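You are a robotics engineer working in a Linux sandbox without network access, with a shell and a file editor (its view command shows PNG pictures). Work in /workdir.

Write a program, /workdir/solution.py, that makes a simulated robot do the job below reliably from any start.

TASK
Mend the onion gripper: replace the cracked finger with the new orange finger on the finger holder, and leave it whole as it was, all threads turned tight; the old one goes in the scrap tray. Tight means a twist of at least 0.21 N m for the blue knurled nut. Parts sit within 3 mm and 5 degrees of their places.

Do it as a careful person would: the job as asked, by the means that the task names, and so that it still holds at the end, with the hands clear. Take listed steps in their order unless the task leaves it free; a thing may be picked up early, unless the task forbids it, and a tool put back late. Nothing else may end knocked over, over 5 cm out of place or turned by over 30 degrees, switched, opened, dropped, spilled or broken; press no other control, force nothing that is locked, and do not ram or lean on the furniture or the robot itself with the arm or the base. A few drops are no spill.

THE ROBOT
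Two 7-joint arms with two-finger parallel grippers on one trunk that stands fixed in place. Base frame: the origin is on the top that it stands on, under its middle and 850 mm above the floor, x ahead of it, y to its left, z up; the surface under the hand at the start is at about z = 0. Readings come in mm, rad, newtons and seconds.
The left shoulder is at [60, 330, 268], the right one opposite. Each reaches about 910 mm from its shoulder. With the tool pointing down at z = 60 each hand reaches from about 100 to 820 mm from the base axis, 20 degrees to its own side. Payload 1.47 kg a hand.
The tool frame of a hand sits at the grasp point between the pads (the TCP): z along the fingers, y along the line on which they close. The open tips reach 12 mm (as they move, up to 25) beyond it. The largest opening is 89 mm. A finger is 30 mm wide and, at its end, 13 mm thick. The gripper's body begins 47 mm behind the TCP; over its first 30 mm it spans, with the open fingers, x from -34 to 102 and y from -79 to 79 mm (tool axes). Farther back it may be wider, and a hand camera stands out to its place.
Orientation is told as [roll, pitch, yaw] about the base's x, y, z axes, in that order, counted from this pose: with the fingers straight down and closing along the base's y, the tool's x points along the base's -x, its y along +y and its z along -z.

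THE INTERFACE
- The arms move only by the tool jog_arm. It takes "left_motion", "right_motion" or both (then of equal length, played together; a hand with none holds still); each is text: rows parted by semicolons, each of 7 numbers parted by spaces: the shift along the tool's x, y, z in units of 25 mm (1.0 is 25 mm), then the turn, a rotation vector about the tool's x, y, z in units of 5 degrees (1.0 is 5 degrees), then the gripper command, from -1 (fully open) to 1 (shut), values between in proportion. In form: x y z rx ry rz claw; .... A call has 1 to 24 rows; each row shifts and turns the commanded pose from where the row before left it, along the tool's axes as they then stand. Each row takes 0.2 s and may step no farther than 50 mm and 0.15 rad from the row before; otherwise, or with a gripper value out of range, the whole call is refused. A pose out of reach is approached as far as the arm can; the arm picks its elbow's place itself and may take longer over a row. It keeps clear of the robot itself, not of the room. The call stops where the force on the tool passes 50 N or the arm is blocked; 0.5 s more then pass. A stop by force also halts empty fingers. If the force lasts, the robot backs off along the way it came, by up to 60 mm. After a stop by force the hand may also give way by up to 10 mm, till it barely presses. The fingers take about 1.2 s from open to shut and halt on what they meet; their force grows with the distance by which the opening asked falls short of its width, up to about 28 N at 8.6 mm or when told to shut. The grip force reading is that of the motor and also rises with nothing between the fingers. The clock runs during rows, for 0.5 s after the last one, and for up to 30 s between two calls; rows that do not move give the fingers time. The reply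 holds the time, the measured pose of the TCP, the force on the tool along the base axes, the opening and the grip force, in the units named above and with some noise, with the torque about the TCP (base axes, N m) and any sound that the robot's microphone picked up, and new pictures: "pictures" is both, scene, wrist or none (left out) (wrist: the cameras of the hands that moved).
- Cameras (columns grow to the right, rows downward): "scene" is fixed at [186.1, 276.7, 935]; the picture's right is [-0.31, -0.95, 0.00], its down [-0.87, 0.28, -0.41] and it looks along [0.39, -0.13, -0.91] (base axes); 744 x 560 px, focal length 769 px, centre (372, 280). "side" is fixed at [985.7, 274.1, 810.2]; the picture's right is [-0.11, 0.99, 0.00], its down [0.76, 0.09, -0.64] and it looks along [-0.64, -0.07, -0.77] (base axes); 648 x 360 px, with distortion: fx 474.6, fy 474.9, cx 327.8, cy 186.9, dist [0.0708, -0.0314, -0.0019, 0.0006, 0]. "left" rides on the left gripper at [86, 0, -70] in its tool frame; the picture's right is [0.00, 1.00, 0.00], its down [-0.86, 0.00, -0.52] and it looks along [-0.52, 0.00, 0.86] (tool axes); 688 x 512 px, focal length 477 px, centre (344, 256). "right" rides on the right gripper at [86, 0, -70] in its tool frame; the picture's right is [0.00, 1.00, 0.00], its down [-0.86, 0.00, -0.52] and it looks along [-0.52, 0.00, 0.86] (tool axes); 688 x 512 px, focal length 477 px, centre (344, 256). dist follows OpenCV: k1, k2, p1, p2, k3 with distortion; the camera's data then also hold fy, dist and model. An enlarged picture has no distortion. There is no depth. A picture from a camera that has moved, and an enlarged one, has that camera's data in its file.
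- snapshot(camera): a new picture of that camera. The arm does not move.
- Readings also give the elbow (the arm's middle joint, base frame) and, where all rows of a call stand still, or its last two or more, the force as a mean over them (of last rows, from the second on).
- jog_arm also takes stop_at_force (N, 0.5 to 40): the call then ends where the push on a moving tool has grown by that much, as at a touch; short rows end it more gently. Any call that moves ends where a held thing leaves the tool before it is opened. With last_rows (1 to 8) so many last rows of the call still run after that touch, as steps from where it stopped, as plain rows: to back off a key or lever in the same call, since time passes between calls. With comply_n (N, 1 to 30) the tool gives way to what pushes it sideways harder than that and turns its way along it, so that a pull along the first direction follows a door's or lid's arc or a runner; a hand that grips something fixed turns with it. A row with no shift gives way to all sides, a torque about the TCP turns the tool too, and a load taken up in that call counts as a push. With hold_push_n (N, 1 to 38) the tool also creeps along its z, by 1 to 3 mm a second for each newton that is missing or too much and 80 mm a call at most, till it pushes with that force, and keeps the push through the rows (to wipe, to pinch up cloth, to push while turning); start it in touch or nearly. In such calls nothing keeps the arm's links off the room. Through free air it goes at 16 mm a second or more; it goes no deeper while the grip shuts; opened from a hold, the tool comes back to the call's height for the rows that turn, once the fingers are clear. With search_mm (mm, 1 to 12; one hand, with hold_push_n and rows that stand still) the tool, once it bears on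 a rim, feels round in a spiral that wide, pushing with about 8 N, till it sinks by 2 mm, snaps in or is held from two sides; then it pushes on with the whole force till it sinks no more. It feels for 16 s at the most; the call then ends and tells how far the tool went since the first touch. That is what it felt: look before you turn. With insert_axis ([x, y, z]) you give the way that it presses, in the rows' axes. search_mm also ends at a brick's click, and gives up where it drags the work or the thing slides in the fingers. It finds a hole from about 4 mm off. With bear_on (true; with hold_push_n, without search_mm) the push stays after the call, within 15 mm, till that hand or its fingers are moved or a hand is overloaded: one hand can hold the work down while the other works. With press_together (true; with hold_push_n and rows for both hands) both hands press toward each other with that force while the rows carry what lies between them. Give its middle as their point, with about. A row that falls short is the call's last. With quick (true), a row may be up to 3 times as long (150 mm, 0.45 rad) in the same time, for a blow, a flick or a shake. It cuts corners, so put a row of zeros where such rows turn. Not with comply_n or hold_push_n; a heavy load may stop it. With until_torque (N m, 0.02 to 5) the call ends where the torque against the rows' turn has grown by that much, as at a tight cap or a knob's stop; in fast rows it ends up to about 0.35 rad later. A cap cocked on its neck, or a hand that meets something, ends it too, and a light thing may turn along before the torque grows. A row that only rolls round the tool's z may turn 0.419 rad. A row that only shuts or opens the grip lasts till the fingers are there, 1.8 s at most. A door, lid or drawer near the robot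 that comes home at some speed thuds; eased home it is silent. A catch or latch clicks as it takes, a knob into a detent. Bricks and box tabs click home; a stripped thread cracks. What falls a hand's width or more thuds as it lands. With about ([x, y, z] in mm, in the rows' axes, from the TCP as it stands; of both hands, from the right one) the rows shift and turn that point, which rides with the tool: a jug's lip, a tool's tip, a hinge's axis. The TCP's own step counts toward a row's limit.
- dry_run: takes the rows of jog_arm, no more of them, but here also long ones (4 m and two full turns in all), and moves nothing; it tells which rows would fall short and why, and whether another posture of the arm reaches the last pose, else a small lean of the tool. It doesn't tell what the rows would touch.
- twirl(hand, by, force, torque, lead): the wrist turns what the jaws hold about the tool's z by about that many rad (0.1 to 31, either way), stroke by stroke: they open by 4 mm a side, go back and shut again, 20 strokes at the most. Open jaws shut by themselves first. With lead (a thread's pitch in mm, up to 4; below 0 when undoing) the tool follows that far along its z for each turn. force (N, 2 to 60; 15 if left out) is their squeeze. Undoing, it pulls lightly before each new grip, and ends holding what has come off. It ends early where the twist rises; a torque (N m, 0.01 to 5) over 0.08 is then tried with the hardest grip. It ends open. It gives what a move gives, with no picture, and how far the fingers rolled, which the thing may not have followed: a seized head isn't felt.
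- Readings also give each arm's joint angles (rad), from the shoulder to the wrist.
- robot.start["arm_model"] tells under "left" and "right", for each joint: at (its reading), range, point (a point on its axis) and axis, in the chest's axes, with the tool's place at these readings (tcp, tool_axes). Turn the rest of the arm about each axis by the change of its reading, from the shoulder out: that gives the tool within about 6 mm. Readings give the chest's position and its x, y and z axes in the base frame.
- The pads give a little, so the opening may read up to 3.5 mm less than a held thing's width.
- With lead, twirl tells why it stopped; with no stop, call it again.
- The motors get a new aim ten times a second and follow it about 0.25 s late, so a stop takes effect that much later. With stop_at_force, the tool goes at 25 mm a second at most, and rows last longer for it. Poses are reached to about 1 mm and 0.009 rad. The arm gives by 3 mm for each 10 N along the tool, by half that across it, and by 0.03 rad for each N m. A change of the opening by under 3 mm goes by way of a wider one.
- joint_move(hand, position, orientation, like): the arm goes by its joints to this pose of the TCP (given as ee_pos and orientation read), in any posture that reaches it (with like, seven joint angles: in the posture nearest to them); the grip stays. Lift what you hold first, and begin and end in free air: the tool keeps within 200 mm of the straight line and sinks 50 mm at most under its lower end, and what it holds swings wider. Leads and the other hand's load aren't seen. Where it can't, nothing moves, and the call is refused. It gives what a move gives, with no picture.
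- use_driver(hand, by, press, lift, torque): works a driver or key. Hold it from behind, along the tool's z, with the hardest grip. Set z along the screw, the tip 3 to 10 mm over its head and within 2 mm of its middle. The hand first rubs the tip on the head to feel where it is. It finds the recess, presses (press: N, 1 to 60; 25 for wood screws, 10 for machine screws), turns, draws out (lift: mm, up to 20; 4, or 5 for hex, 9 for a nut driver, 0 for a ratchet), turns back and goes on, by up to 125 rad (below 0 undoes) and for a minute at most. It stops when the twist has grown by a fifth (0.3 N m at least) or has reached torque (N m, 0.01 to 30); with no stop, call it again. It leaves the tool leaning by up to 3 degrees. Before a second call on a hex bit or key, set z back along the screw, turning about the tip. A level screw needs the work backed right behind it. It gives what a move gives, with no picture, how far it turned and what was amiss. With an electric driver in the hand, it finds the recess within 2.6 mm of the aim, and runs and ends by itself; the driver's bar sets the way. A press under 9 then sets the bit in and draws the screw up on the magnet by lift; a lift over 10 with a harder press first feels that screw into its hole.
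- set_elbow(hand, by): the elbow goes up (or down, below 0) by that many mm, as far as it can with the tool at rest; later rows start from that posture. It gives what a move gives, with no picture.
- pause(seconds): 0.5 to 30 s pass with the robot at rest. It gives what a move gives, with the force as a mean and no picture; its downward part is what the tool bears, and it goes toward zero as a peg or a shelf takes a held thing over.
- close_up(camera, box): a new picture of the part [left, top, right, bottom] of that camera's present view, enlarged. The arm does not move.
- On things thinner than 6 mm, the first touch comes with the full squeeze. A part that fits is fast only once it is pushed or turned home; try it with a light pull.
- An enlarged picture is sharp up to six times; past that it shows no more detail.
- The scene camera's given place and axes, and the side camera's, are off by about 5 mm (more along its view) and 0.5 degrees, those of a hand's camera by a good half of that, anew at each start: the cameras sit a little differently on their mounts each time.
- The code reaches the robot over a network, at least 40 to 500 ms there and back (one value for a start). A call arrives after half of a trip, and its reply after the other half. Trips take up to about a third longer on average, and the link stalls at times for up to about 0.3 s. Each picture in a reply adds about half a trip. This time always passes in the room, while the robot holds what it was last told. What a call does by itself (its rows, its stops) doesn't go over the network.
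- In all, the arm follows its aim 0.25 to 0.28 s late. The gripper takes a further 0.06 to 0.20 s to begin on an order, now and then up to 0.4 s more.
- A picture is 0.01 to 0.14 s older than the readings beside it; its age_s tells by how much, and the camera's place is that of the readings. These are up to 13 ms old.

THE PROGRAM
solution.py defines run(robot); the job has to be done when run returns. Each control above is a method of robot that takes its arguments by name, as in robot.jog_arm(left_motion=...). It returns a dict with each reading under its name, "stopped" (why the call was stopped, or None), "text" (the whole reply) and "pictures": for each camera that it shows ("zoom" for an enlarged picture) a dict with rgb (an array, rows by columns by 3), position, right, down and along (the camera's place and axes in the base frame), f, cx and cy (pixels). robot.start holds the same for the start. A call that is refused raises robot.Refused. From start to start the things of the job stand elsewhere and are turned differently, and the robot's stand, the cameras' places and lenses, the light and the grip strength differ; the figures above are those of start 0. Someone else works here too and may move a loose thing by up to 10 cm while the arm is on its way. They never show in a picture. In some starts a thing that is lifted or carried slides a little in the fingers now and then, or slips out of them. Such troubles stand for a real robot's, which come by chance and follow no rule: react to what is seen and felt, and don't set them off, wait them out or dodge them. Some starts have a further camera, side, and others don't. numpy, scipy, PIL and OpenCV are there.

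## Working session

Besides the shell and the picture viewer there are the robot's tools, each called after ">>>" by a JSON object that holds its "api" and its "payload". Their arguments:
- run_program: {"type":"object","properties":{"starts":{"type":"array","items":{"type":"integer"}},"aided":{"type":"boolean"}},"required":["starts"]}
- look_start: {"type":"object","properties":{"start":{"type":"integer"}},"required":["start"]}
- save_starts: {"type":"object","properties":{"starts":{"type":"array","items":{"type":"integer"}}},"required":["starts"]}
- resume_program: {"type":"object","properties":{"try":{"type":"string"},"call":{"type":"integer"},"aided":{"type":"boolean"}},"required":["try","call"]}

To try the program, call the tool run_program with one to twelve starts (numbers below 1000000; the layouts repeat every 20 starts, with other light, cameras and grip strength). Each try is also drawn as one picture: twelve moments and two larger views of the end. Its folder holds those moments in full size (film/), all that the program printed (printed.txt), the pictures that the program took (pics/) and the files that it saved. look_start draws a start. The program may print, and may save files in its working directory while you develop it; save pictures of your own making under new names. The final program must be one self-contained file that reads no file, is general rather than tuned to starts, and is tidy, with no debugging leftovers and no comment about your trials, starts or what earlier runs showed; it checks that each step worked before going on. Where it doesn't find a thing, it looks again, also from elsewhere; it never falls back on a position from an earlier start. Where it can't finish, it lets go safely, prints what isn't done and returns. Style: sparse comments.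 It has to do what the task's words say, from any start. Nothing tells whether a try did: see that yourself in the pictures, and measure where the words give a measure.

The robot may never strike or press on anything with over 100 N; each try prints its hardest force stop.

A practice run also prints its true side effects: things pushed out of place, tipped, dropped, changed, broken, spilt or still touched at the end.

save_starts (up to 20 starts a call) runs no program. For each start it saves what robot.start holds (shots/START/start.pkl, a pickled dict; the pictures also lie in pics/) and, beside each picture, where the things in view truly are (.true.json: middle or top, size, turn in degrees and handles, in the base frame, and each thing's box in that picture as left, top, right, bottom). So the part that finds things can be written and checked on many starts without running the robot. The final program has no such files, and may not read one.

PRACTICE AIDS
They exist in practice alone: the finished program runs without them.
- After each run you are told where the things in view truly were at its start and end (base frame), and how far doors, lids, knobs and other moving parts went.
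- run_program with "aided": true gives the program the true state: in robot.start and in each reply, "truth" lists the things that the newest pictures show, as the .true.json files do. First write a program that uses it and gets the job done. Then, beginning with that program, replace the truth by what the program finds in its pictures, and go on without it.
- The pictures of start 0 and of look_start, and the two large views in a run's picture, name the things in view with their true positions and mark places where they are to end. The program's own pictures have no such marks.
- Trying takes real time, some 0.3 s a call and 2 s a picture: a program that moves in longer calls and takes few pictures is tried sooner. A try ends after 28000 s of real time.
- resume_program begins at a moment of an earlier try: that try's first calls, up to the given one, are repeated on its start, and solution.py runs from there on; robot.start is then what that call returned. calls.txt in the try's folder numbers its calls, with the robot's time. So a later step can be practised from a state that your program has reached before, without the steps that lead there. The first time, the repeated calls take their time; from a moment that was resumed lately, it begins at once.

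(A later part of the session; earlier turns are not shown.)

```bash
cd /workdir && cat src/c_vision.py src/d_arm.py
```

```text
# ---------------------------------------------------------------- seeing

class View:
    """A picture and its camera. Mount is the correction of the camera's given place."""

    def __init__(self, picture, mount, tool, width):
        self.rgb = np.asarray(picture["rgb"], np.float32)
        axes = np.array([picture["right"], picture["down"], picture["along"]], float).T
        self.given = pose(picture["position"], Rotation.from_matrix(axes).as_matrix())
        self.mount = mount
        self.f, self.centre = picture["f"], np.array([picture["cx"], picture["cy"]]) - 0.5
        self.size = np.array(self.rgb.shape[1::-1])
        self.tool = tool
        self.blinds = moved(jaws(width), tool)

    @property
    def camera(self):
        return nudged(self.given, self.mount)

    def project(self, points, camera=None):
        local = apply(inverse(self.camera if camera is None else camera), points)
        return self.f * local[:, :2] / np.maximum(local[:, 2:], 1.0) + self.centre

    def on_level(self, pixels, z):
        camera = self.camera
        pixels = np.atleast_2d(pixels)
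        rays = np.c_[(pixels - self.centre) / self.f, np.ones(len(pixels))] @ camera[:3, :3].T
        return camera[:3, 3] + rays * ((z - camera[2, 3]) / np.minimum(rays[:, 2:], -1e-3))

    def shows(self, points, margin=3, hiders=()):
        pixels, eye = self.project(points), self.camera[:3, 3]
        seen = np.all((pixels > margin) & (pixels < self.size - 1 - margin), axis=1)
        for solid in [*self.blinds, *hiders]:
            seen[seen] = ~solid.hides(eye, points[seen])
        return seen

    def sample(self, pixels):
        grid = np.ascontiguousarray(pixels, np.float32)
        return cv2.remap(self.rgb, grid[..., 0], grid[..., 1], cv2.INTER_CUBIC, borderMode=cv2.BORDER_REPLICATE)


def shade(rgb, tint):
    tint = np.asarray(tint, np.float32)
    return np.minimum(np.sum(rgb * tint[..., :3], axis=-1), np.sum(rgb * tint[..., 3:], axis=-1))


def outline(view, solids, frame, hiders=(), whole=False):
    """Points on the visible outlines of tinted solids: in the solids' frame, with outward normals and tints."""
    eye = apply(inverse(frame), view.camera[:3, 3])
    found = [np.zeros((0, 11))]
    for solid in solids:
        if solid.tint is None:
            continue
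        pixels = view.project(apply(frame, solid.points))
        ring = cv2.convexHull(pixels.astype(np.float32), returnPoints=False).ravel()
        ring = np.r_[ring, ring[0]]
        sides = np.diff(pixels[ring], axis=0)
        run = np.r_[0, np.cumsum(np.linalg.norm(sides, axis=1) + 1e-9)]
        at = np.linspace(0, run[-1], int(np.clip(run[-1] / 4, 24, 120)), endpoint=False) + 1e-6
        side = np.searchsorted(run, at) - 1
        points = np.stack([np.interp(at, run, c) for c in solid.points[ring].T], axis=1)
        normals = sides[side] @ [[0, -1], [1, 0]] / np.diff(run)[side, None]
        normals *= np.sign(np.sum(normals * (pixels[ring[side]] - pixels.mean(axis=0)), axis=1))[:, None]
        seen = np.ones(len(points), bool) if whole else view.shows(apply(frame, points), hiders=hiders)
        for other in solids:
            if other is not solid:
                seen &= ~other.hides(eye, points)
                if other.tint == solid.tint:
                    seen &= ~other.hides(eye, eye + 3 * (points - eye))
        found.append(np.c_[points, normals, np.tile(solid.tint, (len(points), 1))][seen])
    found = np.vstack(found)
    return found[:, :3], found[:, 3:5], found[:, 5:]


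def edges(view, pixels, normals, tints, reach):
    """How far along each normal the tint falls most steeply, and whether it does at all."""
    steps = np.arange(-reach - 1.5, reach + 1.6, 0.5)
    line = pixels[:, None] + steps[None, :, None] * normals[:, None]
    across = (normals @ [[0, -1], [1, 0]])[:, None]
    level = shade(sum(view.sample(line + k * across) for k in (-1, 0, 1)) / 3, tints[:, None])
    fall = level[:, :-4] - level[:, 4:]
    best = np.argmax(fall[:, 1:-1], axis=1) + 1
    a, b, c = (fall[np.arange(len(best)), best + k] for k in (-1, 0, 1))
    fine = np.clip(0.5 * (a - c) / np.minimum(a - 2 * b + c, -1e-6), -1, 1)
    return steps[best + 2] + 0.5 * fine, (b > 6) & (b >= a) & (b >= c)


def fit(views, solids, frame, slack, reaches=(12, 6, 3, 2), hiders=(), pivot=None, mount_slack=None):
    """Fit the outline of solids to the views; return their pose and the share of the outline that lies on edges.

    Slack is how far they may be off along and about the pivot's axes (else the base's).
    With mount_slack the views' common mount is corrected as well.
    """
    pivot = pose(frame[:3, 3]) if pivot is None else pivot
    seat = inverse(pivot) @ frame
    slack = np.r_[slack, np.zeros(6) if mount_slack is None else mount_slack].astype(float)
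    free = np.flatnonzero(slack)
    state, share = np.r_[np.zeros(6), views[0].mount], 0.0
    middle = apply(frame, corners(s for s in solids if s.tint).mean(axis=0))
    grain = max(1, *(0.42 * v.f / np.linalg.norm(middle - v.camera[:3, 3]) for v in views))

    def misses(x, marks):
        at = nudged(pivot, x) @ seat
        return np.concatenate([
            np.sum((v.project(apply(at, p), None if mount_slack is None else nudged(v.given, x[6:])) - q) * n, axis=1)
            for v, p, n, q in marks])

    for reach in np.multiply(reaches, grain):
        at, marks, tried = nudged(pivot, state) @ seat, [], 0
        for view in views:
            points, normals, tints = outline(view, solids, at, hiders)
            tried += len(points)
            if len(points):
                pixels = view.project(apply(at, points))
                offset, found = edges(view, pixels, normals, tints, reach)
                marks.append((view, points[found], normals[found], (pixels + offset[:, None] * normals)[found]))
        if sum(len(m[1]) for m in marks) < 12:
            return at, 0.0
        for _ in range(4):
            miss = misses(state, marks)
            slope = np.stack([(misses(state + 0.01 * np.eye(12)[i], marks) - miss) / 0.01 for i in free], axis=1)
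            weight = 0.5 / (1 + (miss / (0.3 * reach)) ** 2)
            state[free] -= np.linalg.solve(slope.T * weight @ slope + np.diag(slack[free] ** -2),
                                           slope.T * weight @ miss + state[free] / slack[free] ** 2)
        if mount_slack is not None:
            views[0].mount[:] = state[6:]
        share = np.sum(np.abs(misses(state, marks)) < 1.5 * grain) / tried
    return nudged(pivot, state) @ seat, share


def scan(view, solids, frames, count=10):
    """Slide each frame all over its level; return the poses whose outlines best meet edges."""
    tinted = corners(s for s in solids if s.tint)
    middle, across = tinted.mean(axis=0), np.ptp(tinted, axis=0).max()
    height = view.camera[2, 3] - apply(frames[0], middle)[2]
    blur = np.clip(across * view.f / max(height, 50) / 35, 2, 7)
    slopes = {}
    for tint in {s.tint for s in solids if s.tint}:
        slope = np.stack(np.gradient(cv2.GaussianBlur(shade(view.rgb, tint), (0, 0), blur))[::-1], axis=2) * blur
        slopes[tint] = np.pad(slope / (np.linalg.norm(slope, axis=2, keepdims=True) + 4), ((1, 1), (1, 1), (0, 0)))
    columns, rows = (np.arange(0, n, 1.5 * blur) for n in view.size)
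    tiles = [np.stack(np.meshgrid(c, r), axis=2).reshape(-1, 2)
             for c in np.array_split(columns, 3) for r in np.array_split(rows, 2)]
    to_camera, best = inverse(view.camera), []
    for frame in frames:
        centre = apply(frame, middle)
        for tile in tiles:
            places = view.on_level(tile, centre[2])
            origin = view.on_level(tile.mean(axis=0), centre[2])[0]
            at = shifted(frame, origin - centre)
            points, normals, tints = outline(view, solids, at, whole=True)
            pick = np.linspace(0, len(points) - 1, min(len(points), 24 if across < 40 else 80)).astype(int)
            local = np.float32(apply(to_camera @ at, points[pick]))[:, None] + np.float32((places - origin) @ to_camera[:3, :3].T)
            pixels = np.clip(view.f * local[..., :2] / local[..., 2:] + view.centre + 1.5, 0, view.size + 1).astype(int)
            score = -sum(slopes[tuple(tints[k])][p[:, 1], p[:, 0]] @ normals[k] for k, p in zip(pick, pixels))
            for _ in range(2):
                k = np.argmax(score)
                best.append((score[k] / len(pick), places[k], shifted(frame, places[k] - centre)))
                score[np.linalg.norm(places - places[k], axis=1) < 25] = -np.inf
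    kept = []
    for _, place, frame in sorted(best, key=lambda b: -b[0]):
        if len(kept) < count and sum(np.linalg.norm(place - other) < 25 for other, _ in kept) < 4:
            kept.append((place, frame))
    return [frame for _, frame in kept]


def disc(radius):
    return cv2.getStructuringElement(cv2.MORPH_ELLIPSE, (2 * int(radius) + 1,) * 2)


def open_table(views, solids, middle, cell=2.0, half=420):
    """Bare spots and how far each is from the table's edge. The table is the smooth ground between the solids."""
    ticks = np.arange(-half, half, cell)
    places = np.dstack([*np.meshgrid(middle[0] + ticks, middle[1] + ticks), np.zeros((len(ticks),) * 2)])
    seen, rough = np.zeros((2, *places.shape[:2]), bool)
    for view in views:
        clear = np.zeros(view.size[::-1], np.uint8)
        clear[4:-4, 4:-4] = 1
        for solid in [*solids, *view.blinds]:
            shape = cv2.convexHull(np.clip(view.project(solid.points), -3000, 3000).astype(np.int32))
            cv2.polylines(cv2.fillConvexPoly(clear, shape, 0), [shape], True, 0, 16)
        tone = cv2.GaussianBlur(np.log(view.rgb + 20), (0, 0), 1.5)
        slope = np.hypot(*np.gradient(tone, axis=(0, 1))).mean(axis=2)
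        grid = np.float32(view.project(places.reshape(-1, 3))).reshape(*seen.shape, 2)
        here = cv2.remap(clear, grid, None, cv2.INTER_NEAREST) > 0
        seen |= here
        rough |= here & (cv2.remap(cv2.dilate(slope, np.ones((3, 3))), grid, None, cv2.INTER_LINEAR) > 0.02)
    room = cv2.distanceTransform(np.pad(np.uint8(seen & ~rough), 1), cv2.DIST_L2, 5)[1:-1, 1:-1] * cell
    feet = np.vstack([s.points[s.points[:, 2] < 5, :2] for s in solids])
    between = cv2.fillConvexPoly(np.zeros(seen.shape, np.uint8), cv2.convexHull(np.int32((feet - middle[:2] + half) / cell)), 1)
    labels = cv2.connectedComponents(np.uint8(room > 16))[1]
    table = np.isin(labels, labels[(cv2.dilate(between, np.ones((9, 9))) > 0) & (labels > 0)])
    rim = cv2.convexHull(np.float32(places[cv2.dilate(np.uint8(table), disc(14 / cell)) > 0][:, :2].tolist() + feet.tolist()))
    spots = places[::5, ::5][(table & (room > 22))[::5, ::5]]
    return spots, np.array([cv2.pointPolygonTest(rim, tuple(p[:2]), True) for p in spots])


# ---------------------------------------------------------------- the arm

class Arm:
    """One arm. Aim is the commanded pose of its tool; parts holds what is in its jaws."""

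    def __init__(self, robot, side):
        self.robot, self.side, self.reply = robot, side, robot.start
        self.sign = 1 if side == "left" else -1
        self.shoulder = np.array([60.0, 330.0 * self.sign, 268.0])
        self.aim, self.opening = self.pose, OPEN
        self.mount, self.parts, self.held_width = np.zeros(6), [], 0.0

    def reading(self, name):
        return self.reply[f"{self.side}_{name}"]

    @property
    def pose(self):
        return pose(self.reading("ee_pos"), Rotation.from_euler("xyz", self.reading("orientation")).as_matrix() @ TOOL_DOWN)

    @property
    def width(self):
        return self.reading("width")

    @property
    def wrist(self):
        return self.sign * np.degrees(self.reading("joint angles")[6])

    def azimuth(self, tool):
        return heading(tool[:3, 3] - self.shoulder)

    def roll(self, tool):
        """About where the wrist's last joint stands with the tool in this pose."""
        return wrap(yaw_of(tool) - self.azimuth(tool) + 180)

    def rolled(self, place, roll):
        return downward(place, roll - 180 + self.azimuth(pose(place)))

    def within_reach(self, place):
        """The nearest place at that height which the tool reaches pointing down."""
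        out = (place - self.shoulder) * [1, 1, 0]
        far = 66 + np.sqrt(635 ** 2 - (place[2] - 21) ** 2)
        return place + unit(out) * (np.clip(np.linalg.norm(out), 200, far) - np.linalg.norm(out))

    def path(self, stops, step=40.0, turn_step=8.0):
        """Poses along straight lines through the stops; the wrist turns the way that its range allows."""
        poses, a = [], self.aim
        roll = self.wrist + wrap(self.roll(a) - self.wrist)
        for b in stops:
            change = wrap(self.roll(b) - roll)
            change = change if abs(change) < 20 else self.roll(b) - roll
            spin = change + wrap(self.azimuth(b) - self.azimuth(a))
            leans = [Rotation.from_matrix(turn(UP, -yaw_of(t)) @ t[:3, :3] @ TOOL_DOWN).as_rotvec() for t in (a, b)]
            angle = np.hypot(spin, np.degrees(np.linalg.norm(leans[1] - leans[0])))
            count = int(max(np.linalg.norm(b[:3, 3] - a[:3, 3]) / step, angle / turn_step)) + 1
            for share in np.arange(1, count + 1) / count:
                leaning = Rotation.from_rotvec(leans[0] + share * (leans[1] - leans[0])).as_matrix()
                axes = turn(UP, yaw_of(a) + share * spin) @ leaning @ TOOL_DOWN
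                poses.append(pose(a[:3, 3] + share * (b[:3, 3] - a[:3, 3]), axes))
            a, roll = b, roll + change
        return poses

    def motion(self, poses):
        rows = [[*difference(a, b) / np.repeat((25, 5), 3), 1 - 2 * self.opening / OPEN]
                for a, b in zip([self.aim, *poses], poses)]
        return {f"{self.side}_motion": "; ".join(" ".join(f"{v:.5f}" for v in row) for row in rows)}

    def reaches(self, stops):
        poses = self.path(stops, 150, 45)
        return "fall short" not in self.robot.dry_run(**self.motion(poses))["text"]

    def follow(self, poses, **options):
        """Play the poses; return whether they were played to the end."""
        for first in range(0, len(poses), 24):
            batch = poses[first:first + 24]
            self.reply = self.robot.jog_arm(**self.motion(batch), **options)
            stopped = self.reply["stopped"]
            if stopped and "on the row's line" in self.reply["text"]:
                self.aim = self.nearest_on([self.aim, *batch])
            elif stopped or "hold_push_n" in options:
                self.aim = self.pose
            else:
                self.aim = batch[-1]
            if self.parts and (self.width < self.held_width - 6 or "left the tool" in (stopped or "")):
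                part = self.parts[0]
                part.put(part.fallen)
                raise Lost(f"the {part.name} slipped out of the jaws")
            if stopped:
                return False
        return True

    def nearest_on(self, poses):
        along = [nudged(a, share * difference(a, b)) for a, b in zip(poses, poses[1:]) for share in np.linspace(0, 1, 21)]
        return min(along, key=lambda t: np.linalg.norm(difference(t, self.pose)))

    def move(self, *stops, step=40.0):
        if not self.follow(self.path(stops, step)):
            raise Trouble(f"the arm was stopped: {self.reply['stopped']}")

    def feel(self, goal, force=4.0, step=4.0):
        """Move gently; return whether the goal was reached without a touch."""
        return self.follow(self.path([goal], step, 1.5), stop_at_force=force)

    def rise(self, height, force=12.0):
        return self.feel(shifted(self.aim, height * UP), force, 5.0)

    def descend(self, goal, stages, point=(0, 0, 0), line=UP):
        """Come down a line to the goal by stages, steering a point of the tool onto it. False at a touch."""
        error = np.zeros(3)
        for height in stages:
            if not self.feel(shifted(goal, height * line - error)):
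                return False
            miss = apply(self.pose, point) - apply(goal, point) - height * line
            error += miss * [0.8, 0.8, 0.5]
        return True

    def grip(self, opening):
        self.opening = min(opening, OPEN)
        self.follow([self.aim])

    def hold(self, part):
        part.put(inverse(self.pose) @ part.pose, self)
        self.held_width = self.width

    def screw(self, angle, **options):
        """Roll about the tool's z, clockwise from above if above 0, following the thread's lead."""
        count = int(abs(angle) / 23) + 1
        steps = [(0, 0, PITCH * a / 360, 0, 0, a) for a in np.arange(1, count + 1) * angle / count]
        return self.follow([nudged(self.aim, np.array(step)) for step in steps], **options)

    def wind(self, roll):
        """Roll the open hand till the wrist's last joint stands there."""
        angle = self.wrist - roll
        count = int(abs(angle) / 23) + 1
        self.follow([self.aim @ flat(0, 0, 0, a) for a in np.arange(1, count + 1) * angle / count])

    def raise_elbow(self):
        self.reply = self.robot.set_elbow(hand=self.side, by=300)

    def look(self):
        self.reply = {**self.reply, **self.robot.snapshot(camera=self.side)}
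        return View(self.reply["pictures"][self.side], self.mount, self.pose, self.width)
```

```bash
cd /workdir && cat src/e_bench.py
```

```text
# ---------------------------------------------------------------- the bench

SURE, CLEAR_HEIGHT = 0.6, 175.0


class Bench:
    """What is known of the things on the table, and how to look for them."""

    def __init__(self, robot):
        self.robot, self.arm = robot, Arm(robot, "left")
        self.stand, self.holder = Thing("onion gripper", STAND), Thing("finger holder", HOLDER)
        self.tray = Thing("scrap tray", TRAY, TRAY_WALLS)
        self.nut = Nut("nut", NUT, NUT_GRIPS, (0, 180, 90), 20)
        self.cover = RoundPart("cover", COVER, COVER_GRIPS, (0, 180), 45)
        self.fingers, self.new = [Finger("finger") for _ in SLOTS], Finger("new finger")
        for part, seat in zip([self.nut, self.cover, *self.fingers], [NUT_SEAT, COVER_SEAT, *SLOTS]):
            part.put(seat, self.stand)
        self.new.put(SPARE_SEAT, self.holder)
        self.nut.homes, self.cover.homes = [(NUT_LOOSE, self.stand)], [(COVER_SEAT, self.stand)]
        self.old = self.slot = self.spots = self.margins = None

    def things(self, but=None):
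        """The things whose places are known, but for one and what sits in it."""
        wholes = [self.stand, self.holder, self.tray, self.nut, self.cover, self.new, *self.fingers]
        wholes = [t for t in wholes if t.host is None and t.seat is not None and t is not but]
        return wholes + [part for t in wholes for part in t.parts if part is not but]

    def hiders(self, but):
        return [s for t in self.things(but) + self.arm.parts for s in moved(t.blocks, t.pose)]

    def obstacles(self, but=None):
        return [s for t in self.things(but) for s in t.obstacles()]

    def clearance(self, part, frame):
        """How high the part, in this pose, is over what lies under it."""
        points = apply(frame, corners(part.solids))
        middle = points.mean(axis=0)
        under = [s.top for s in self.hiders(part) if s.top < middle[2] + 4 and s.hides(middle + 50 * UP, [middle * (1, 1, -1)])[0]]
        return points[:, 2].min() - max(under, default=0.0)

    def is_clear(self, tool, width, solids, room):
        """Whether hand and wrist are clear of the table and the solids with the tool in this pose."""
        tips, body = (apply(tool, points) for points in hand_points(round(width)))
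        wrist = apply(tool, WRIST_RING)
        return body[:, 2].min() > 3 and wrist[:, 2].min() > WRIST_RADIUS and all(
            s.distance(body).min() > max(room, 5) and s.distance(wrist).min() > WRIST_RADIUS
            and (s.top < tips[:, 2].min() or s.distance(tips).min() > room) for s in solids)

    def has_room(self, tool, width, obstacles, room, roll_limit=160):
        return (abs(self.arm.roll(tool)) < roll_limit and self.is_clear(tool, width, obstacles, room)
                and self.arm.reaches([*self.route(tool), tool]))

    def hang(self, tool):
        """How far the hand and its load reach below the TCP."""
        points = [*hand_points(30)] + [apply(part.seat, corners(part.solids)) for part in self.arm.parts]
        return tool[2, 3] - lowest(tool, np.vstack(points))

    def route(self, goal):
        """Up, across and down to the goal, but no lower than what clears everything."""
        start = self.arm.aim
        level = CLEAR_HEIGHT + max(self.hang(start), self.hang(goal))
        return [shifted(t, max(level - t[2, 3], 0) * UP) for t in (start, goal)]

    def travel(self, goal):
        self.arm.move(*self.route(goal), step=10 if self.arm.parts else 40)
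        if angle_between(goal[:3, 2], -UP) > 15:
            self.arm.raise_elbow()

    def look_from(self, place, roll):
        self.travel(self.arm.rolled(self.arm.within_reach(np.asarray(place, float)), np.clip(roll, -155, 155)))
        return self.arm.look()

    def look_at(self, thing, height, roll):
        return self.look_from(thing.top + height * UP, roll)

    def vantages(self, middle):
        """Wide views of a place, then of its surroundings."""
        for offset in ((0, 0), (0, -200), (0, 200), (150, 0), (-150, 0), (0, -400)):
            place = np.r_[middle[:2] + offset, 350]
            for roll in (85, -95):
                yield self.look_from(place + 90 * self.arm.rolled(place, roll)[:3, 0], roll)

    def refit(self, thing, views, reaches=(12, 6, 3, 2)):
        """Correct the thing's place by the views; return whether they show it there."""
        found, share = fit(views, thing.model(), thing.pose, LEVEL_SLACK, reaches, self.hiders(thing))
        if share > SURE:
            thing.correct(found)
        return share > SURE

    def view_pair(self, part):
        """Two new views of a part, from different sides on which little hides it."""
        arm, points, hiders = self.arm, apply(part.pose, corners(part.solids)), self.hiders(part)
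        above, now = np.r_[part.top[:2], max(part.top[2] + 110, 200)], arm.roll(arm.aim)
        tools = {roll: arm.rolled(above, roll) @ pose((40, 0, 0)) for roll in range(-150, 151, 30)}
        hidden = {roll: np.any([s.hides(apply(tool, CAMERA), points) for s in hiders], axis=0).mean() for roll, tool in tools.items()}
        pairs = [(a, b) for a in tools for b in tools if abs(wrap(a - b)) >= 90]
        pair = min(pairs, key=lambda p: hidden[p[0]] + hidden[p[1]] + (abs(p[0] - now) + abs(p[1] - p[0])) / 2000)
        return [self.look_from(tools[roll][:3, 3], roll) for roll in pair]

    def measure(self, part):
        """Fit a part to two new views; return whether they show it there. Of likenesses, the one that rests wins."""
        views, hiders = self.view_pair(part), self.hiders(part)
        if part.host is self.stand:
            self.refit(self.stand, views)
        fits = [fit(views, part.solids, start, part.slack, (20, 12, 6, 3, 2), hiders) for start in part.likenesses()]
        found, share = max(fits, key=lambda f: f[1] - 0.04 * min(abs(self.clearance(part, f[0])), 8))
        if share > SURE:
            off = self.clearance(part, found)
            part.correct(shifted(found, -off * UP) if part.host is None and abs(off) < 3 else found)
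        return share > SURE

    def spot(self, thing, view):
        """Look for the thing all over one view."""
        model, hiders, before, tried = thing.model(), self.hiders(thing), thing.seat, []
        fits = [fit([view], model, guess, thing.slack, hiders=hiders) for guess in scan(view, model, thing.guesses())]
        for found, share in sorted(fits, key=lambda f: -f[1]):
            if isinstance(thing, Part):
                thing.put(found)
                if share > 0.55 and abs(self.clearance(thing, found)) < 35 and sum(gap(found, t) < 25 for t in tried) < 2:
                    tried.append(found)
                    if self.measure(thing):
                        return True
                thing.put(before)
            elif share > SURE and all(gap(found, t.pose) > 45 for t in self.things(thing)):
                thing.put(shifted(found, -found[2, 3] * UP))
                return True
        return False

    def search(self, thing):
        known = [t.top for t in (thing, self.stand) if t.seat is not None]
        for view in self.vantages(known[0] if known else self.arm.shoulder + (450, 0, 0)):
            if self.spot(thing, view):
                return view
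        raise Trouble(f"the {thing.name} was not found")

    def locate(self, thing, height, roll):
        """Measure the thing from near; search for it if it is no longer there."""
        for aside in (0, 0, 70, -70, 140):
            view = self.look_at(thing, height, wrap(roll + aside))
            if self.refit(thing, [view]):
                return view
            if not self.spot(thing, view):
                self.search(thing)
        raise Trouble(f"the {thing.name} could not be measured")

    def find(self, part):
        """Look for a part that has left the hand: where it should be, in the seats near by, then all round."""
        fallen = part.fallen
        for seat, host in [(part.seat, part.host)] + [(s, h) for s, h in part.homes if gap(h.pose @ s, fallen) < 60]:
            part.put(seat, host)
            if self.measure(part):
                return
        part.put(fallen)
        self.search(part)

    def calibrate(self):
        """Measure the stand from all round, and with it how the camera sits on the hand."""
        for _ in range(3):
            self.arm.mount[:] = 0
            if self.stand.seat is None or not self.spot(self.stand, self.look_at(self.stand, 170, 100)):
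                self.search(self.stand)
            views = [self.look_at(self.stand, height, roll) for height, roll in ((150, 100), (60, 10), (105, -80), (45, -150))]
            found, share = fit(views, self.stand.model(), self.stand.pose, LEVEL_SLACK, (16, 9, 5, 3, 2, 2),
                               mount_slack=(2, 2, 5, 0.4, 0.4, 0.4))
            if share > SURE:
                turns = [found @ flat(0, 0, 0, a) for a in (0, 90, 180, 270)]
                foot = [Solid(FOOT.points, DARK), Solid(PALM.points), *STAND[2:]]
                self.stand.put(max(turns, key=lambda t: fit(views, foot, t, (1, 1, 0, 0, 0, 0), (4, 3))[1]))
                return
        raise Trouble("the onion gripper could not be measured")

    def survey(self):
        """Find the stand, the holder, the tray and the bare parts of the table."""
        arm = self.arm
        for camera in (arm.side, "scene"):
            if self.spot(self.stand, View(self.robot.start["pictures"][camera], arm.mount, arm.pose, arm.width)):
                break
        self.calibrate()
        views = [self.look_at(self.stand, 200, 85)]
        for thing in (self.holder, self.tray):
            if not self.spot(thing, views[0]):
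                views.append(self.search(thing))
        middle = np.mean([t.top for t in (self.stand, self.holder, self.tray)], axis=0) * (1, 1, 0)
        views += [self.look_from(middle + (0, -90, 350), roll) for roll in (85, -70)]
        for thing in (self.holder, self.tray):
            self.refit(thing, views)
        self.spots, self.margins = open_table(views, self.hiders(None), middle)

    def find_cracked(self):
        """The cracked finger is the one that has lost its orange."""
        views = [self.locate(self.stand, 130, roll) for roll in (0, 90)]
        patch = np.array([[x, y, 16] for x in (-8, 0, 8) for y in (-5, 0, 5)])
        shades = [max(np.median(shade(v.sample(v.project(apply(f.pose, patch))[None]), ORANGE)) for v in views)
                  for f in self.fingers]
        if min(shades) > 0.7 * np.median(shades):
            raise Trouble("no finger looks cracked")
        self.old = self.fingers[int(np.argmin(shades))]
        self.old.name, self.old.solids, self.slot = "cracked finger", finger(BROWN), self.old.seat
        self.old.homes = [(self.slot, self.stand)]
        self.new.homes = [(self.slot, self.stand), (SPARE_SEAT, self.holder)]
```

```bash
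cd /workdir && cat src/f_job.py
```

```text
# ---------------------------------------------------------------- the job

SNUG, TIGHT, STANDOFF = 0.16, 0.32, 50.0
NUT_GRIP = NUT_GRIPS[0]
NUT_GRIP_HEIGHT = NUT_GRIP.height - NUT_GRIP.depth + tip_reach(NUT_GRIP.width)
PECKS = (0, 0, 0.6, -0.6, 1.2, -1.2, 0, 0.6, -0.6, 1.8, -1.8, 0)


class Job(Bench):

    @property
    def held(self):
        return self.arm.parts[0]

    @property
    def slant(self):
        """The tool's tilt at which the held part stands upright."""
        return np.degrees(np.arctan2(self.held.seat[0, 2], -self.held.seat[2, 2]))

    def check_hold(self, view):
        """See how the held part now sits in the jaws."""
        part, best = self.held, (None, 0.0)
        tries = [((0, 0, 0), (4, 3, 2))] + [((x, 0, z), (12, 6, 3, 2)) for x, z in ((0, 0), (0, 6), (6, 0), (-6, 0), (0, -6))]
        for shift, reaches in tries:
            found = fit([view], part.solids, view.tool @ pose(shift) @ part.seat, part.slack_in_jaws, reaches,
                        pivot=view.tool @ pose((0, 0, 18)))
            best = max(best, found, key=lambda f: f[1])
            if best[1] > 0.8:
                break
        if best[1] > 0.5:
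            part.correct(best[0])

    def approach(self, tool):
        self.travel(tool)
        return self.arm.feel(tool, step=5)

    def unmoved(self, thing):
        before = thing.pose
        return self.refit(thing, [self.arm.look()]) and gap(before, thing.pose) < 6

    def hover(self, tool, height, thing):
        """Stop over a tool pose; return whether the thing there is seen where it was."""
        return self.approach(shifted(tool, height * UP)) and self.unmoved(thing)

    def choose_grasp(self, part, failed):
        """A grasp to which the hand can come from above and then along its fingers, unlike those that failed."""
        grasps = sorted(part.grasps(), key=lambda g: sum(np.linalg.norm(difference(g[0], f)) < 40 for f in failed))
        solids, obstacles = self.hiders(part.host or part), self.obstacles(part.host or part)
        for room, margin, roll_limit in ((4, 14, 160), (0.5, 8, 180)):
            for tool, width in grasps:
                opening = min(width + margin, OPEN)
                if (all(self.is_clear(backed(tool, by), opening, solids, room) for by in (0, STANDOFF / 2))
                        and self.has_room(backed(tool, STANDOFF), opening, obstacles, room, roll_limit)):
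                    return tool, width, opening
        raise Trouble(f"there is no room to take the {part.name}")

    def pick(self, part):
        """Take a part and lift it clear."""
        arm, failed = self.arm, []
        for attempt in range(6):
            if part.host is not None:
                self.locate(part.host, 110, arm.roll(self.choose_grasp(part, failed)[0]))
            elif attempt:
                self.find(part)
            tool, width, opening = self.choose_grasp(part, failed)
            grasp = inverse(part.pose) @ tool
            arm.grip(opening)
            if self.approach(backed(tool, STANDOFF)):
                if not self.unmoved(part.host or part) and attempt % 2 == 0:
                    continue
                if arm.descend(part.pose @ grasp, (20, 5, 0), line=-tool[:3, 2]):
                    arm.grip(0)
                    if abs(arm.width - width) < 2.5 and self.draw_out(part):
                        return
                    arm.grip(opening)
                arm.feel(backed(arm.aim, STANDOFF), 12, 5)
            failed.append(tool)
        raise Trouble(f"the {part.name} could not be taken")

    def draw_out(self, part):
        """Lift the gripped part; if it sticks in its seat, set it back."""
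        arm, seat, host, start = self.arm, part.seat, part.host, self.arm.aim
        arm.hold(part)
        if host is None:
            arm.follow(arm.path([shifted(start, 5 * UP), shifted(backed(start, STANDOFF), 5 * UP)], 5), stop_at_force=12)
        elif not arm.rise(part.lift):
            arm.feel(start, 8)
            part.put(seat, host)
        return part.host is arm

    def let_go(self, seat, host=None):
        self.held.put(seat, host)
        self.arm.grip(self.arm.held_width + 14)
        self.arm.rise(25)

    def standing(self, yaw, tilt, place):
        """The tool pose that sets the held part down on a place."""
        tool, part = downward((0, 0, 0), yaw, tilt), self.held
        points = apply(tool @ part.seat, corners(part.solids))
        low = min(points[:, 2].min(), lowest(tool, hand_points(round(self.arm.held_width))[0]))
        return shifted(tool, place - np.r_[(points.min(axis=0) + points.max(axis=0))[:2] / 2, low])

    def touch_down(self, tool):
        """Lower the load till it rests; return whether that was at about the tool's height."""
        if self.arm.feel(shifted(tool, 13 * UP), step=5):
            self.arm.feel(shifted(tool, -6 * UP), 2.5, 1.5)
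        return self.arm.pose[2, 3] - tool[2, 3] < 9

    def placings(self):
        """Yaws, tilts and bare spots for setting the held part down: a finger flat, else as upright as can be."""
        arm, part, obstacles = self.arm, self.held, self.obstacles()
        reach = np.ptp(corners(part.solids), axis=0).max() / 2 + (25 if abs(self.slant) > 60 else 0)
        room = np.minimum(np.min([s.distance(self.spots) for s in obstacles], axis=0) - 12, self.margins) - reach
        cost = np.linalg.norm(self.spots - self.stand.pose[:3, 3], axis=1) - 6 * np.minimum(room, 45)
        spots = [self.spots[k] for k in np.argsort(cost) if room[k] > -15][:200:2]
        for steepest in (-47, -42, -36, -28):
            for spot in spots:
                tilt, yaw = self.slant, yaw_of(arm.aim) - 0.3 * arm.roll(arm.aim)
                if isinstance(part, Finger):
                    tilt = min(tilt + 84, tilt - 84, key=abs)
                    head = (downward(spot, 0, tilt) @ part.seat)[:3, 2]
                    yaw = heading(spot - self.stand.pose[:3, 3]) - heading(head)
                for spin in (0, -45, 45, -90, 90, -135, 135, 180):
                    way = yaw + spin, np.clip(tilt, steepest, 8 - steepest), spot
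                    if self.has_room(self.standing(*way), arm.held_width + 14, obstacles, 18):
                        yield way

    def set_aside(self):
        for _ in range(4):
            self.check_hold(self.arm.look())
            way = next(self.placings(), None)
            if way is None:
                break
            self.travel(self.standing(*way))
            self.check_hold(self.arm.look())
            if self.touch_down(self.standing(*way)):
                self.let_go(self.held.pose)
                return
            keep = np.linalg.norm(self.spots - way[2], axis=1) > 70
            self.spots, self.margins = self.spots[keep], self.margins[keep]
            self.arm.rise(40)
        raise Trouble(f"there is no room to put the {self.held.name} down")

    def laying(self, end, tilt):
        """The tool pose that sets the held finger's tip down in one end of the tray."""
        tool = self.tray.pose @ downward((0, 0, 0), end, tilt)
        tip = apply(tool @ self.held.seat, (0, 0, -BLADE))
        return shifted(tool, apply(self.tray.pose @ flat(0, 0, 0, end), (-46, 0, TRAY_FLOOR + 1)) - tip)

    def scrap(self):
        """Lay the held finger along the tray, tip first."""
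        arm, part = self.arm, self.held
        for attempt in range(4):
            self.check_hold(arm.look())
            self.locate(self.tray, 270, arm.roll(arm.aim))
            obstacles = self.obstacles()
            ways = ((end, tilt) for tilt in (40, 30, 15, 0, -15, -30) for end in (0, 180) if 22 < tilt - self.slant < 80)
            way = next((w for w in ways if self.has_room(self.laying(*w), arm.held_width + 14, obstacles, 3)), None)
            if way is None:
                raise Trouble("there is no room to reach the scrap tray")
            if (self.hover(self.laying(*way), 60, self.tray) or attempt % 2) and self.touch_down(self.laying(*way)):
                self.let_go(self.tray.pose @ flat(0, 0, 0, way[0]) @ flat(34, 0, TRAY_FLOOR, 90) @ part.rests[0])
                return
            arm.rise(40)
        raise Trouble("the cracked finger could not be laid in the tray")

    def seating(self, seat):
        return self.stand.pose @ seat @ inverse(self.held.seat)

    def line_up(self, seats, height):
        """Bring the held part over one of these seats, with the camera outward; return which."""
        arm, obstacles = self.arm, self.obstacles()
        self.check_hold(arm.look())
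        for seat in sorted(seats, key=lambda s: -(s @ inverse(self.held.seat))[:2, 0] @ s[:2, 3]):
            if self.has_room(shifted(self.seating(seat), 18 * UP), arm.held_width + 14, obstacles, 1):
                for _ in range(2):
                    self.locate(self.stand, 170, arm.roll(self.seating(seat)))
                    if self.hover(self.seating(seat), height, self.stand):
                        break
                return seat
        raise Trouble(f"there is no room to fit the {self.held.name}")

    def fit_in(self, seat, depth, spins=(0, 90, -90, 180)):
        """Lower the held part into a seat on the stand. It meets the rim at depth above the seat."""
        arm, part = self.arm, self.held
        entry = (0, 0, corners(part.solids)[:, 2].min())
        for _ in range(2):
            lined = self.line_up([seat @ flat(0, 0, 0, spin) for spin in spins], depth + 16)
            for aside in PECKS:
                view = arm.look()
                self.check_hold(view)
                self.refit(self.stand, [view], (6, 3, 2))
                tool = self.seating(lined @ flat(aside, 0))
                if arm.descend(tool, (depth + 10, depth + 6, depth + 3), apply(part.seat, entry)):
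                    arm.feel(shifted(arm.aim, -10 * UP), 3, 1.5)
                if self.sink(tool, depth):
                    self.let_go(lined, self.stand)
                    return
                arm.rise(tool[2, 3] + depth + 14 - arm.pose[2, 3])
        raise Trouble(f"the {part.name} did not go into its place")

    def sink(self, tool, depth):
        """Go on from the rim to the seat; return whether the part got there."""
        arm = self.arm
        for _ in range(4):
            above = arm.pose[2, 3] - tool[2, 3]
            if above < 2:
                return True
            if above < depth - 3:
                arm.feel(shifted(arm.aim, -(above + 4) * UP), 6, 3)
                if arm.pose[2, 3] - tool[2, 3] < above - 2:
                    continue
            if isinstance(self.held, Finger):
                return above < 18
            arm.follow([arm.aim] * 3, hold_push_n=5, search_mm=3)
        return arm.pose[2, 3] - tool[2, 3] < 2

    def grip_nut(self, roll, height):
        """Take hold of the nut on its stud, with the wrist wound to this roll."""
        arm, stand = self.arm, self.stand
        arm.grip(NUT_GRIP.width + 12)
        for _ in range(3):
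            if np.linalg.norm(arm.pose[:3, 3] - stand.pose[:3, 3] - height * UP) > 8:
                self.locate(stand, 90, roll)
                if not (self.hover(arm.rolled(stand.pose[:3, 3] + height * UP, roll), 30, stand)
                        and arm.descend(arm.rolled(stand.pose[:3, 3] + height * UP, roll), (15, 4))):
                    arm.rise(30)
                    continue
            arm.wind(roll)
            self.refit(stand, [arm.look()], (6, 3, 2))
            arm.descend(downward(stand.pose[:3, 3] + height * UP, yaw_of(arm.aim)), (0, 0))
            arm.grip(0)
            if abs(arm.width - NUT_GRIP.width) < 2.5:
                return
            arm.grip(NUT_GRIP.width + 20)
            arm.rise(50)
        raise Lost("the nut could not be gripped")

    def unscrew(self):
        """Turn the nut back, stroke by stroke, till a light pull lifts it."""
        arm, nut = self.arm, self.nut
        for stroke in range(16):
            self.grip_nut(-155, nut.seat[2, 3] + NUT_GRIP_HEIGHT)
            if stroke == 0:
                arm.follow([arm.aim @ flat(0, 0, 0, -a) for a in (3, 6, 9, 12)])
            before = arm.aim
            arm.screw(arm.wrist - 155)
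            turned = arm.aim
            seat = flat(0, 0, min(nut.seat[2, 3] + turned[2, 3] - before[2, 3], LEAD_IN + 1.5))
            nut.put(seat, self.stand)
            arm.hold(nut)
            if arm.feel(shifted(turned, 8 * UP), 4, 1.5):
                return
            nut.put(seat, self.stand)
            arm.move(turned)
        raise Trouble("the nut did not come off")

    def screw_on(self):
        """Set the held nut on the stud and run it down till it is snug."""
        arm, nut = self.arm, self.nut
        self.fit_in(NUT_LOOSE, STUD_TOP - LEAD_IN)
        for stroke in range(14):
            self.grip_nut(155, COVER_TOP + NUT_GRIP_HEIGHT + 1.5)
            free = arm.screw(310, until_torque=SNUG, **({"hold_push_n": 3} if stroke < 2 else {}))
            nut.put(flat(0, 0, max(nut.seat[2, 3] - PITCH * 310 / 360, COVER_TOP)), self.stand)
            if not free:
                break
        arm.grip(NUT_GRIP.width + 14)
        arm.rise(25)

    def tighten(self):
        arm = self.arm
        for _ in range(3):
            self.grip_nut(60, COVER_TOP + NUT_GRIP_HEIGHT)
            arm.reply = self.robot.twirl(hand=arm.side, by=3, force=30, torque=TIGHT, lead=PITCH)
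            arm.aim, arm.opening = arm.pose, arm.width
            if "rose to the torque" in arm.reply["text"]:
                arm.grip(NUT_GRIP.width + 14)
                arm.rise(25)
                if self.measure(self.nut) and self.seated(self.nut, NUT_SEAT):
                    return
        raise Trouble("the nut did not get tight")

    def aside(self, part):
        return part.host is None and lean(part.pose) < 8 and part.bottom < 1

    def in_tray(self, part):
        points = apply(inverse(self.tray.pose) @ part.pose, corners(part.solids))
        return np.all(np.abs(points).max(axis=0) < (78, 39, 40))

    def seated(self, part, seat):
        off = inverse(self.stand.pose @ seat) @ part.pose
        return gap(off, pose()) < 4 and abs(off[2, 3]) < 2.2 and lean(off) < 4.5

    def carry(self, part, deliver, arrived):
        """Take the part and deliver it. If it falls or misses, find it and begin again."""
        for _ in range(8):
            askew = isinstance(part, RoundPart) and part.host is None and not self.aside(part)
            try:
                if part is self.nut and part.host is self.stand:
                    self.unscrew()
                else:
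                    self.pick(part)
                if askew or not part.handy_slants[0] < self.slant < part.handy_slants[1]:
                    self.set_aside()
                else:
                    deliver()
            except Lost as lost:
                print(f"Looking again: {lost}.")
                self.arm.grip(60)
            self.find(part)
            if arrived(part):
                return
        raise Trouble(f"the {part.name} did not get to its place")

    def begin(self):
        other = Arm(self.robot, "right")
        other.move(other.rolled(other.shoulder + (320, 0, 110), 140))
        self.survey()

    def steps(self):
        return [
            ("find the things", self.begin),
            ("take the nut off", lambda: self.carry(self.nut, self.set_aside, self.aside)),
            ("take the cover off", lambda: self.carry(self.cover, self.set_aside, self.aside)),
            ("find the cracked finger", self.find_cracked),
            ("scrap the cracked finger", lambda: self.carry(self.old, self.scrap, self.in_tray)),
            ("fit the new finger", lambda: self.carry(
                self.new, lambda: self.fit_in(self.slot, BLADE, (0, 180)), lambda part: self.seated(part, self.slot))),
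            ("put the cover back", lambda: self.carry(
                self.cover, lambda: self.fit_in(COVER_SEAT, STUD_TOP - HEAD_TOP), lambda part: self.seated(part, COVER_SEAT))),
            ("screw the nut on", lambda: self.carry(self.nut, self.screw_on, lambda part: self.seated(part, NUT_SEAT))),
            ("tighten the nut", self.tighten)]

    def give_up(self):
        """Put down what is held and take the hand clear."""
        arm = self.arm
        with suppress(Trouble, self.robot.Refused):
            if arm.parts:
                self.set_aside()
        with suppress(Trouble, self.robot.Refused):
            if arm.parts:
                arm.feel(shifted(arm.aim, -arm.aim[2, 3] * UP), 3, 5)
                self.let_go(None)
        with suppress(Trouble, self.robot.Refused):
            arm.grip(max(arm.width + 14, arm.opening))
            self.travel(arm.aim)


def run(robot):
    job = Job(robot)
    steps = job.steps()
    for done, (_, step) in enumerate(steps):
        try:
            step()
        except (Trouble, robot.Refused) as trouble:
            print(f"Stopped: {trouble}. Not done: {', '.join(name for name, _ in steps[done:])}.")
            job.give_up()
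            return
    print("The onion gripper is mended.")
```

```bash
cd /workdir && cat src/z_debug.py build.sh lg.sh dev.py; ls runs | tail -30
```

```text
# ================================================================ development only
import builtins, pickle, time, traceback
_log = open("log.txt", "w")
np.set_printoptions(precision=1, suppress=True, linewidth=220)
_S = {"job": None, "truth": [], "t": 0, "n": 0, "shots": [], "depth": 0}
def log(*a): builtins.print("%6.1f #%d" % (_S["t"], _S["n"]), " " * _S["depth"], *a, file=_log, flush=True)
def ps(p): return "none" if p is None else "[%.1f %.1f %.1f y%.0f l%.1f]" % (*p[:3, 3], heading(p[:, 0]), lean(p))
_NAMES = {"onion gripper": "onion gripper", "finger holder": "finger holder", "scrap tray": "scrap tray", "nut": "blue knurled nut", "cover": "round cover", "cracked finger": "cracked finger", "new finger": "orange finger"}
_CEN = {"onion gripper": (-17.5, 0, 76.5), "finger holder": (0, 0, 47), "scrap tray": (0, 0, 13), "nut": (0, 0, 8), "cover": (0, 0, 8.5), "cracked finger": (0, 0, -32), "new finger": (0, 0, -32)}
def vs(thing):
    if thing.seat is None: return thing.name + " unknown"
    c = apply(thing.pose, _CEN[thing.name]); t = [x for x in _S["truth"] if x["name"] == _NAMES[thing.name] and "centre" in x]
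    if not t: return "%s %s" % (thing.name, ps(thing.pose))
    t = min(t, key=lambda x: np.linalg.norm(c - x["centre"]))
    return "%s %s err %s true yaw %s tilt %s" % (thing.name, ps(thing.pose), c - t["centre"], t["yaw"], t.get("tilt"))
DROP = 0.25
_rng = np.random.default_rng()
def _maybe_drop(r, name, kw):
    j = _S["job"]
    if name == "jog_arm" and j and j.arm.parts and "left_motion" in kw and _S.get("fuse") is not None and "hold_push_n" not in kw:
        rows = [x.split() for x in kw["left_motion"].split(";")]
        for k, row in enumerate(rows):
            _S["fuse"] -= np.linalg.norm(np.array(row[:3], float)) * 25
            if _S["fuse"] < 0 and k + 3 < len(rows):
                _S["fuse"] = None; rows = rows[:k + 3]
                for x in rows[k:]: x[6] = "%.3f" % max(-1, 1 - 2 * (j.arm.held_width + 10) / OPEN)
                r.jog_arm(**{**kw, "left_motion": "; ".join(" ".join(x) for x in rows)}); _S["n"] += 1
                out = r.jog_arm(left_motion="0 0 0 0 0 0 1"); log("FORCED DROP of", j.held.name)
                return {**out, "stopped": "the held thing left the tool"}
    return getattr(r, name)(**kw)
_carry = Job.carry
def _carry_with_fuse(self, part, *a):
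    _S["fuse"] = _rng.uniform(15, 230) if _rng.random() < DROP else None
    return _carry(self, part, *a)
Job.carry = _carry_with_fuse
class Spy:
    def __init__(s, r): s.r, s.start, s.Refused, s.seen = r, r.start, r.Refused, r.start
    def __getattr__(s, name):
        def call(**kw):
            out = _maybe_drop(s.r, name, kw); _S["n"] += 1; _S["t"] = out.get("t", _S["t"])
            if "left_ee_pos" in out: s.seen = out
            if out.get("pictures") and _S["job"]:
                _S["truth"] = out.get("truth") or []
                j = _S["job"]
                for cam, p in out["pictures"].items():
                    if cam in ("left", "right"):
                        p = dict(p); p["rgb"] = cv2.imencode(".png", np.asarray(p["rgb"], np.uint8))[1]
                        _S["shots"].append(dict(n=_S["n"], cam=cam, pic=p, truth=_S["truth"], pos=s.seen[cam + "_ee_pos"], ori=s.seen[cam + "_orientation"], width=s.seen[cam + "_width"], mount=j.arm.mount.copy(), held=[(q.name, q.seat) for q in j.arm.parts]))
            if name == "dry_run":
                if "fall short" in out["text"]: log("dry:", out["text"][:150])
            elif name != "snapshot":
                extra = [l.replace("the commanded pose", "cp")[:120] for l in out["text"].split("\n") if not l.startswith(("left_", "right_", "t:", "chest", "left joints", "right joints"))]
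                h = "right" if "right_motion" in kw and "left_motion" not in kw else "left"
                opts = {k: v for k, v in kw.items() if "motion" not in k}
                log("  .", name[:5], h[0], opts or "", out[h + "_ee_pos"], np.round(np.degrees(out[h + "_orientation"]), 1), "F", out[h + "_force"], "Tz", out[h + "_ft_torque"][2], "w", out[h + "_width"], "j7", out[h + "_joint angles"][6], "el", round(out[h + "_elbow"][2]), extra or "")
            return out
        return call
def _wrap(name, after=None):
    f = getattr(Job, name)
    def g(self, *a, **k):
        if not after: log(">", name, *[x.name for x in a if isinstance(x, Thing)])
        _S["depth"] += not after
        if after: _S["share"] = 0
        try: r = f(self, *a, **k)
        finally: _S["depth"] -= not after
        if after: log(name, "share %.2f" % _S.get("share", 0), after(self, r, *a))
        return r
    setattr(Job, name, g)
_fit = fit
def fit(*a, **k):
    r = _fit(*a, **k); _S["share"] = max(_S.get("share", 0), r[1]); return r
for _n in dir(Job):
    if _n in "search locate calibrate survey pick set_aside fit_in unscrew screw_on tighten scrap find_cracked carry find line_up give_up".split(): _wrap(_n)
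_wrap("refit", lambda s, r, t, *a: "%s %s" % (r, vs(t)))
_wrap("measure", lambda s, r, t, *a: "%s %s" % (r, vs(t)))
_wrap("spot", lambda s, r, t, *a: "%s %s" % (r, vs(t)))
_wrap("check_hold", lambda s, r, *a: "held %s %s" % (ps(pose((0, 0, 0), TOOL_DOWN) @ s.arm.parts[0].seat), vs(s.arm.parts[0])))
_wrap("calibrate", lambda s, r, *a: "%s mount %s" % (vs(s.stand), s.arm.mount))
_init = Job.__init__
def _job_init(self, robot): _init(self, robot); _S["job"] = self
Job.__init__ = _job_init
_run = run
def print(*a): _S["failed"] = a[0].startswith("Stopped"); log("PRINT", *a); builtins.print(*a)
def run(robot):
    try: _run(Spy(robot))
    except Exception: _S["failed"] = True; log(traceback.format_exc()); builtins.print(traceback.format_exc()[-600:])
    j = _S["job"]
    if _S.get("failed"):
        try:
            for p in list(j.arm.parts): p.put(None)
            j.arm.grip(89); here = j.arm.pose[:3, 3]
            for roll in (85, -95):
                j.look_from(np.r_[here[:2], 350] + 90 * j.arm.rolled(here, roll)[:3, 0], roll)
                log("TRUTH", [(x["name"], x["centre"], x["yaw"], x.get("tilt")) for x in _S["truth"] if "centre" in x and x["name"] != "onion"])
            j.robot.snapshot(camera="scene")
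        except Exception: log(traceback.format_exc())
    pickle.dump(_S["shots"], open("shots.pkl", "wb"))
#!/bin/bash
cd /workdir
if [ "$1" = final ]; then cat src/[a-y]_*.py > solution.py; else cat src/[a-z]_*.py > solution.py; fi
python3 -c "import ast;ast.parse(open('solution.py').read())" && wc -l solution.py
#!/bin/bash
# lg.sh run from to [all]
sed -e 's/\["stopped in row \([0-9]*\) (left hand): the force on the tool changed by as much as was asked.*/TOUCH\1/' -e "s/{'stop_at_force': \([0-9.]*\)}/f\1/" -e 's/  */ /g' -e 's/\. jog_a l/./' /workdir/runs/$1/log.txt | awk -v a=$2 -v b=$3 '{n=substr($2,2)+0} n>=a&&n<=b' | cut -c1-${4:-190}
import glob,pickle,json,sys
src=''.join(open(f).read() for f in sorted(glob.glob('/workdir/src/[a-y]_*.py')))
exec(compile(src,'solution','exec'))
np.set_printoptions(precision=2,suppress=True,linewidth=170)
def tool_pose(p,o): return pose(p,Rotation.from_euler('xyz',o).as_matrix()@TOOL_DOWN)
def draw(view,items,scale=2,box_=None,allsil=True):
    im=cv2.resize(np.clip(view.rgb,0,255).astype(np.uint8)[...,::-1],None,fx=scale,fy=scale,interpolation=cv2.INTER_CUBIC).copy()
    for solids,frame in items:
        for s in solids:
            px=(view.project(apply(frame,s.points))+.5)*scale-.5
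            h=cv2.convexHull(px.astype(np.float32))
            cv2.polylines(im,[np.round(h*16).astype(np.int32)],True,(0,255,0) if s.tint else (255,0,255),1,cv2.LINE_AA,4)
    if box_: im=im[box_[1]*scale:box_[3]*scale,box_[0]*scale:box_[2]*scale]
    return im
def sheet(path,ims,cols,size=None):
    if size: ims=[cv2.resize(i,size,interpolation=cv2.INTER_AREA) for i in ims]
    h=max(i.shape[0] for i in ims);w=max(i.shape[1] for i in ims)
    ims=[cv2.copyMakeBorder(i,0,h-i.shape[0],0,w-i.shape[1],0) for i in ims]
    while len(ims)%cols: ims.append(ims[0]*0)
    cv2.imwrite(path,np.vstack([np.hstack(ims[i:i+cols]) for i in range(0,len(ims),cols)]))
def truth(T,name): return [t for t in T if t['name']==name]
def mkview(s,mount=None):
    p=dict(s['pic']); p['rgb']=cv2.imdecode(p['rgb'],1)
    return View(p,s['mount'] if mount is None else mount,tool_pose(s['pos'],s['ori']),s['width'])
def shots(run): return pickle.load(open(f'/workdir/runs/{run}/shots.pkl','rb'))
class R: start=pickle.load(open('/workdir/shots/0/start.pkl','rb'))
013_start17
013_start18
013_start19
013_start23
013_start29
013_start3
013_start43
013_start63
013_start9
014_start18
015_start0
015_start14
015_start18
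015_start19
016_start0
016_start1
016_start14
016_start2
016_start3
016_start4
016_start5
016_start6
017_start10
017_start11
017_start12
017_start13
017_start15
017_start7
017_start8
017_start9
```

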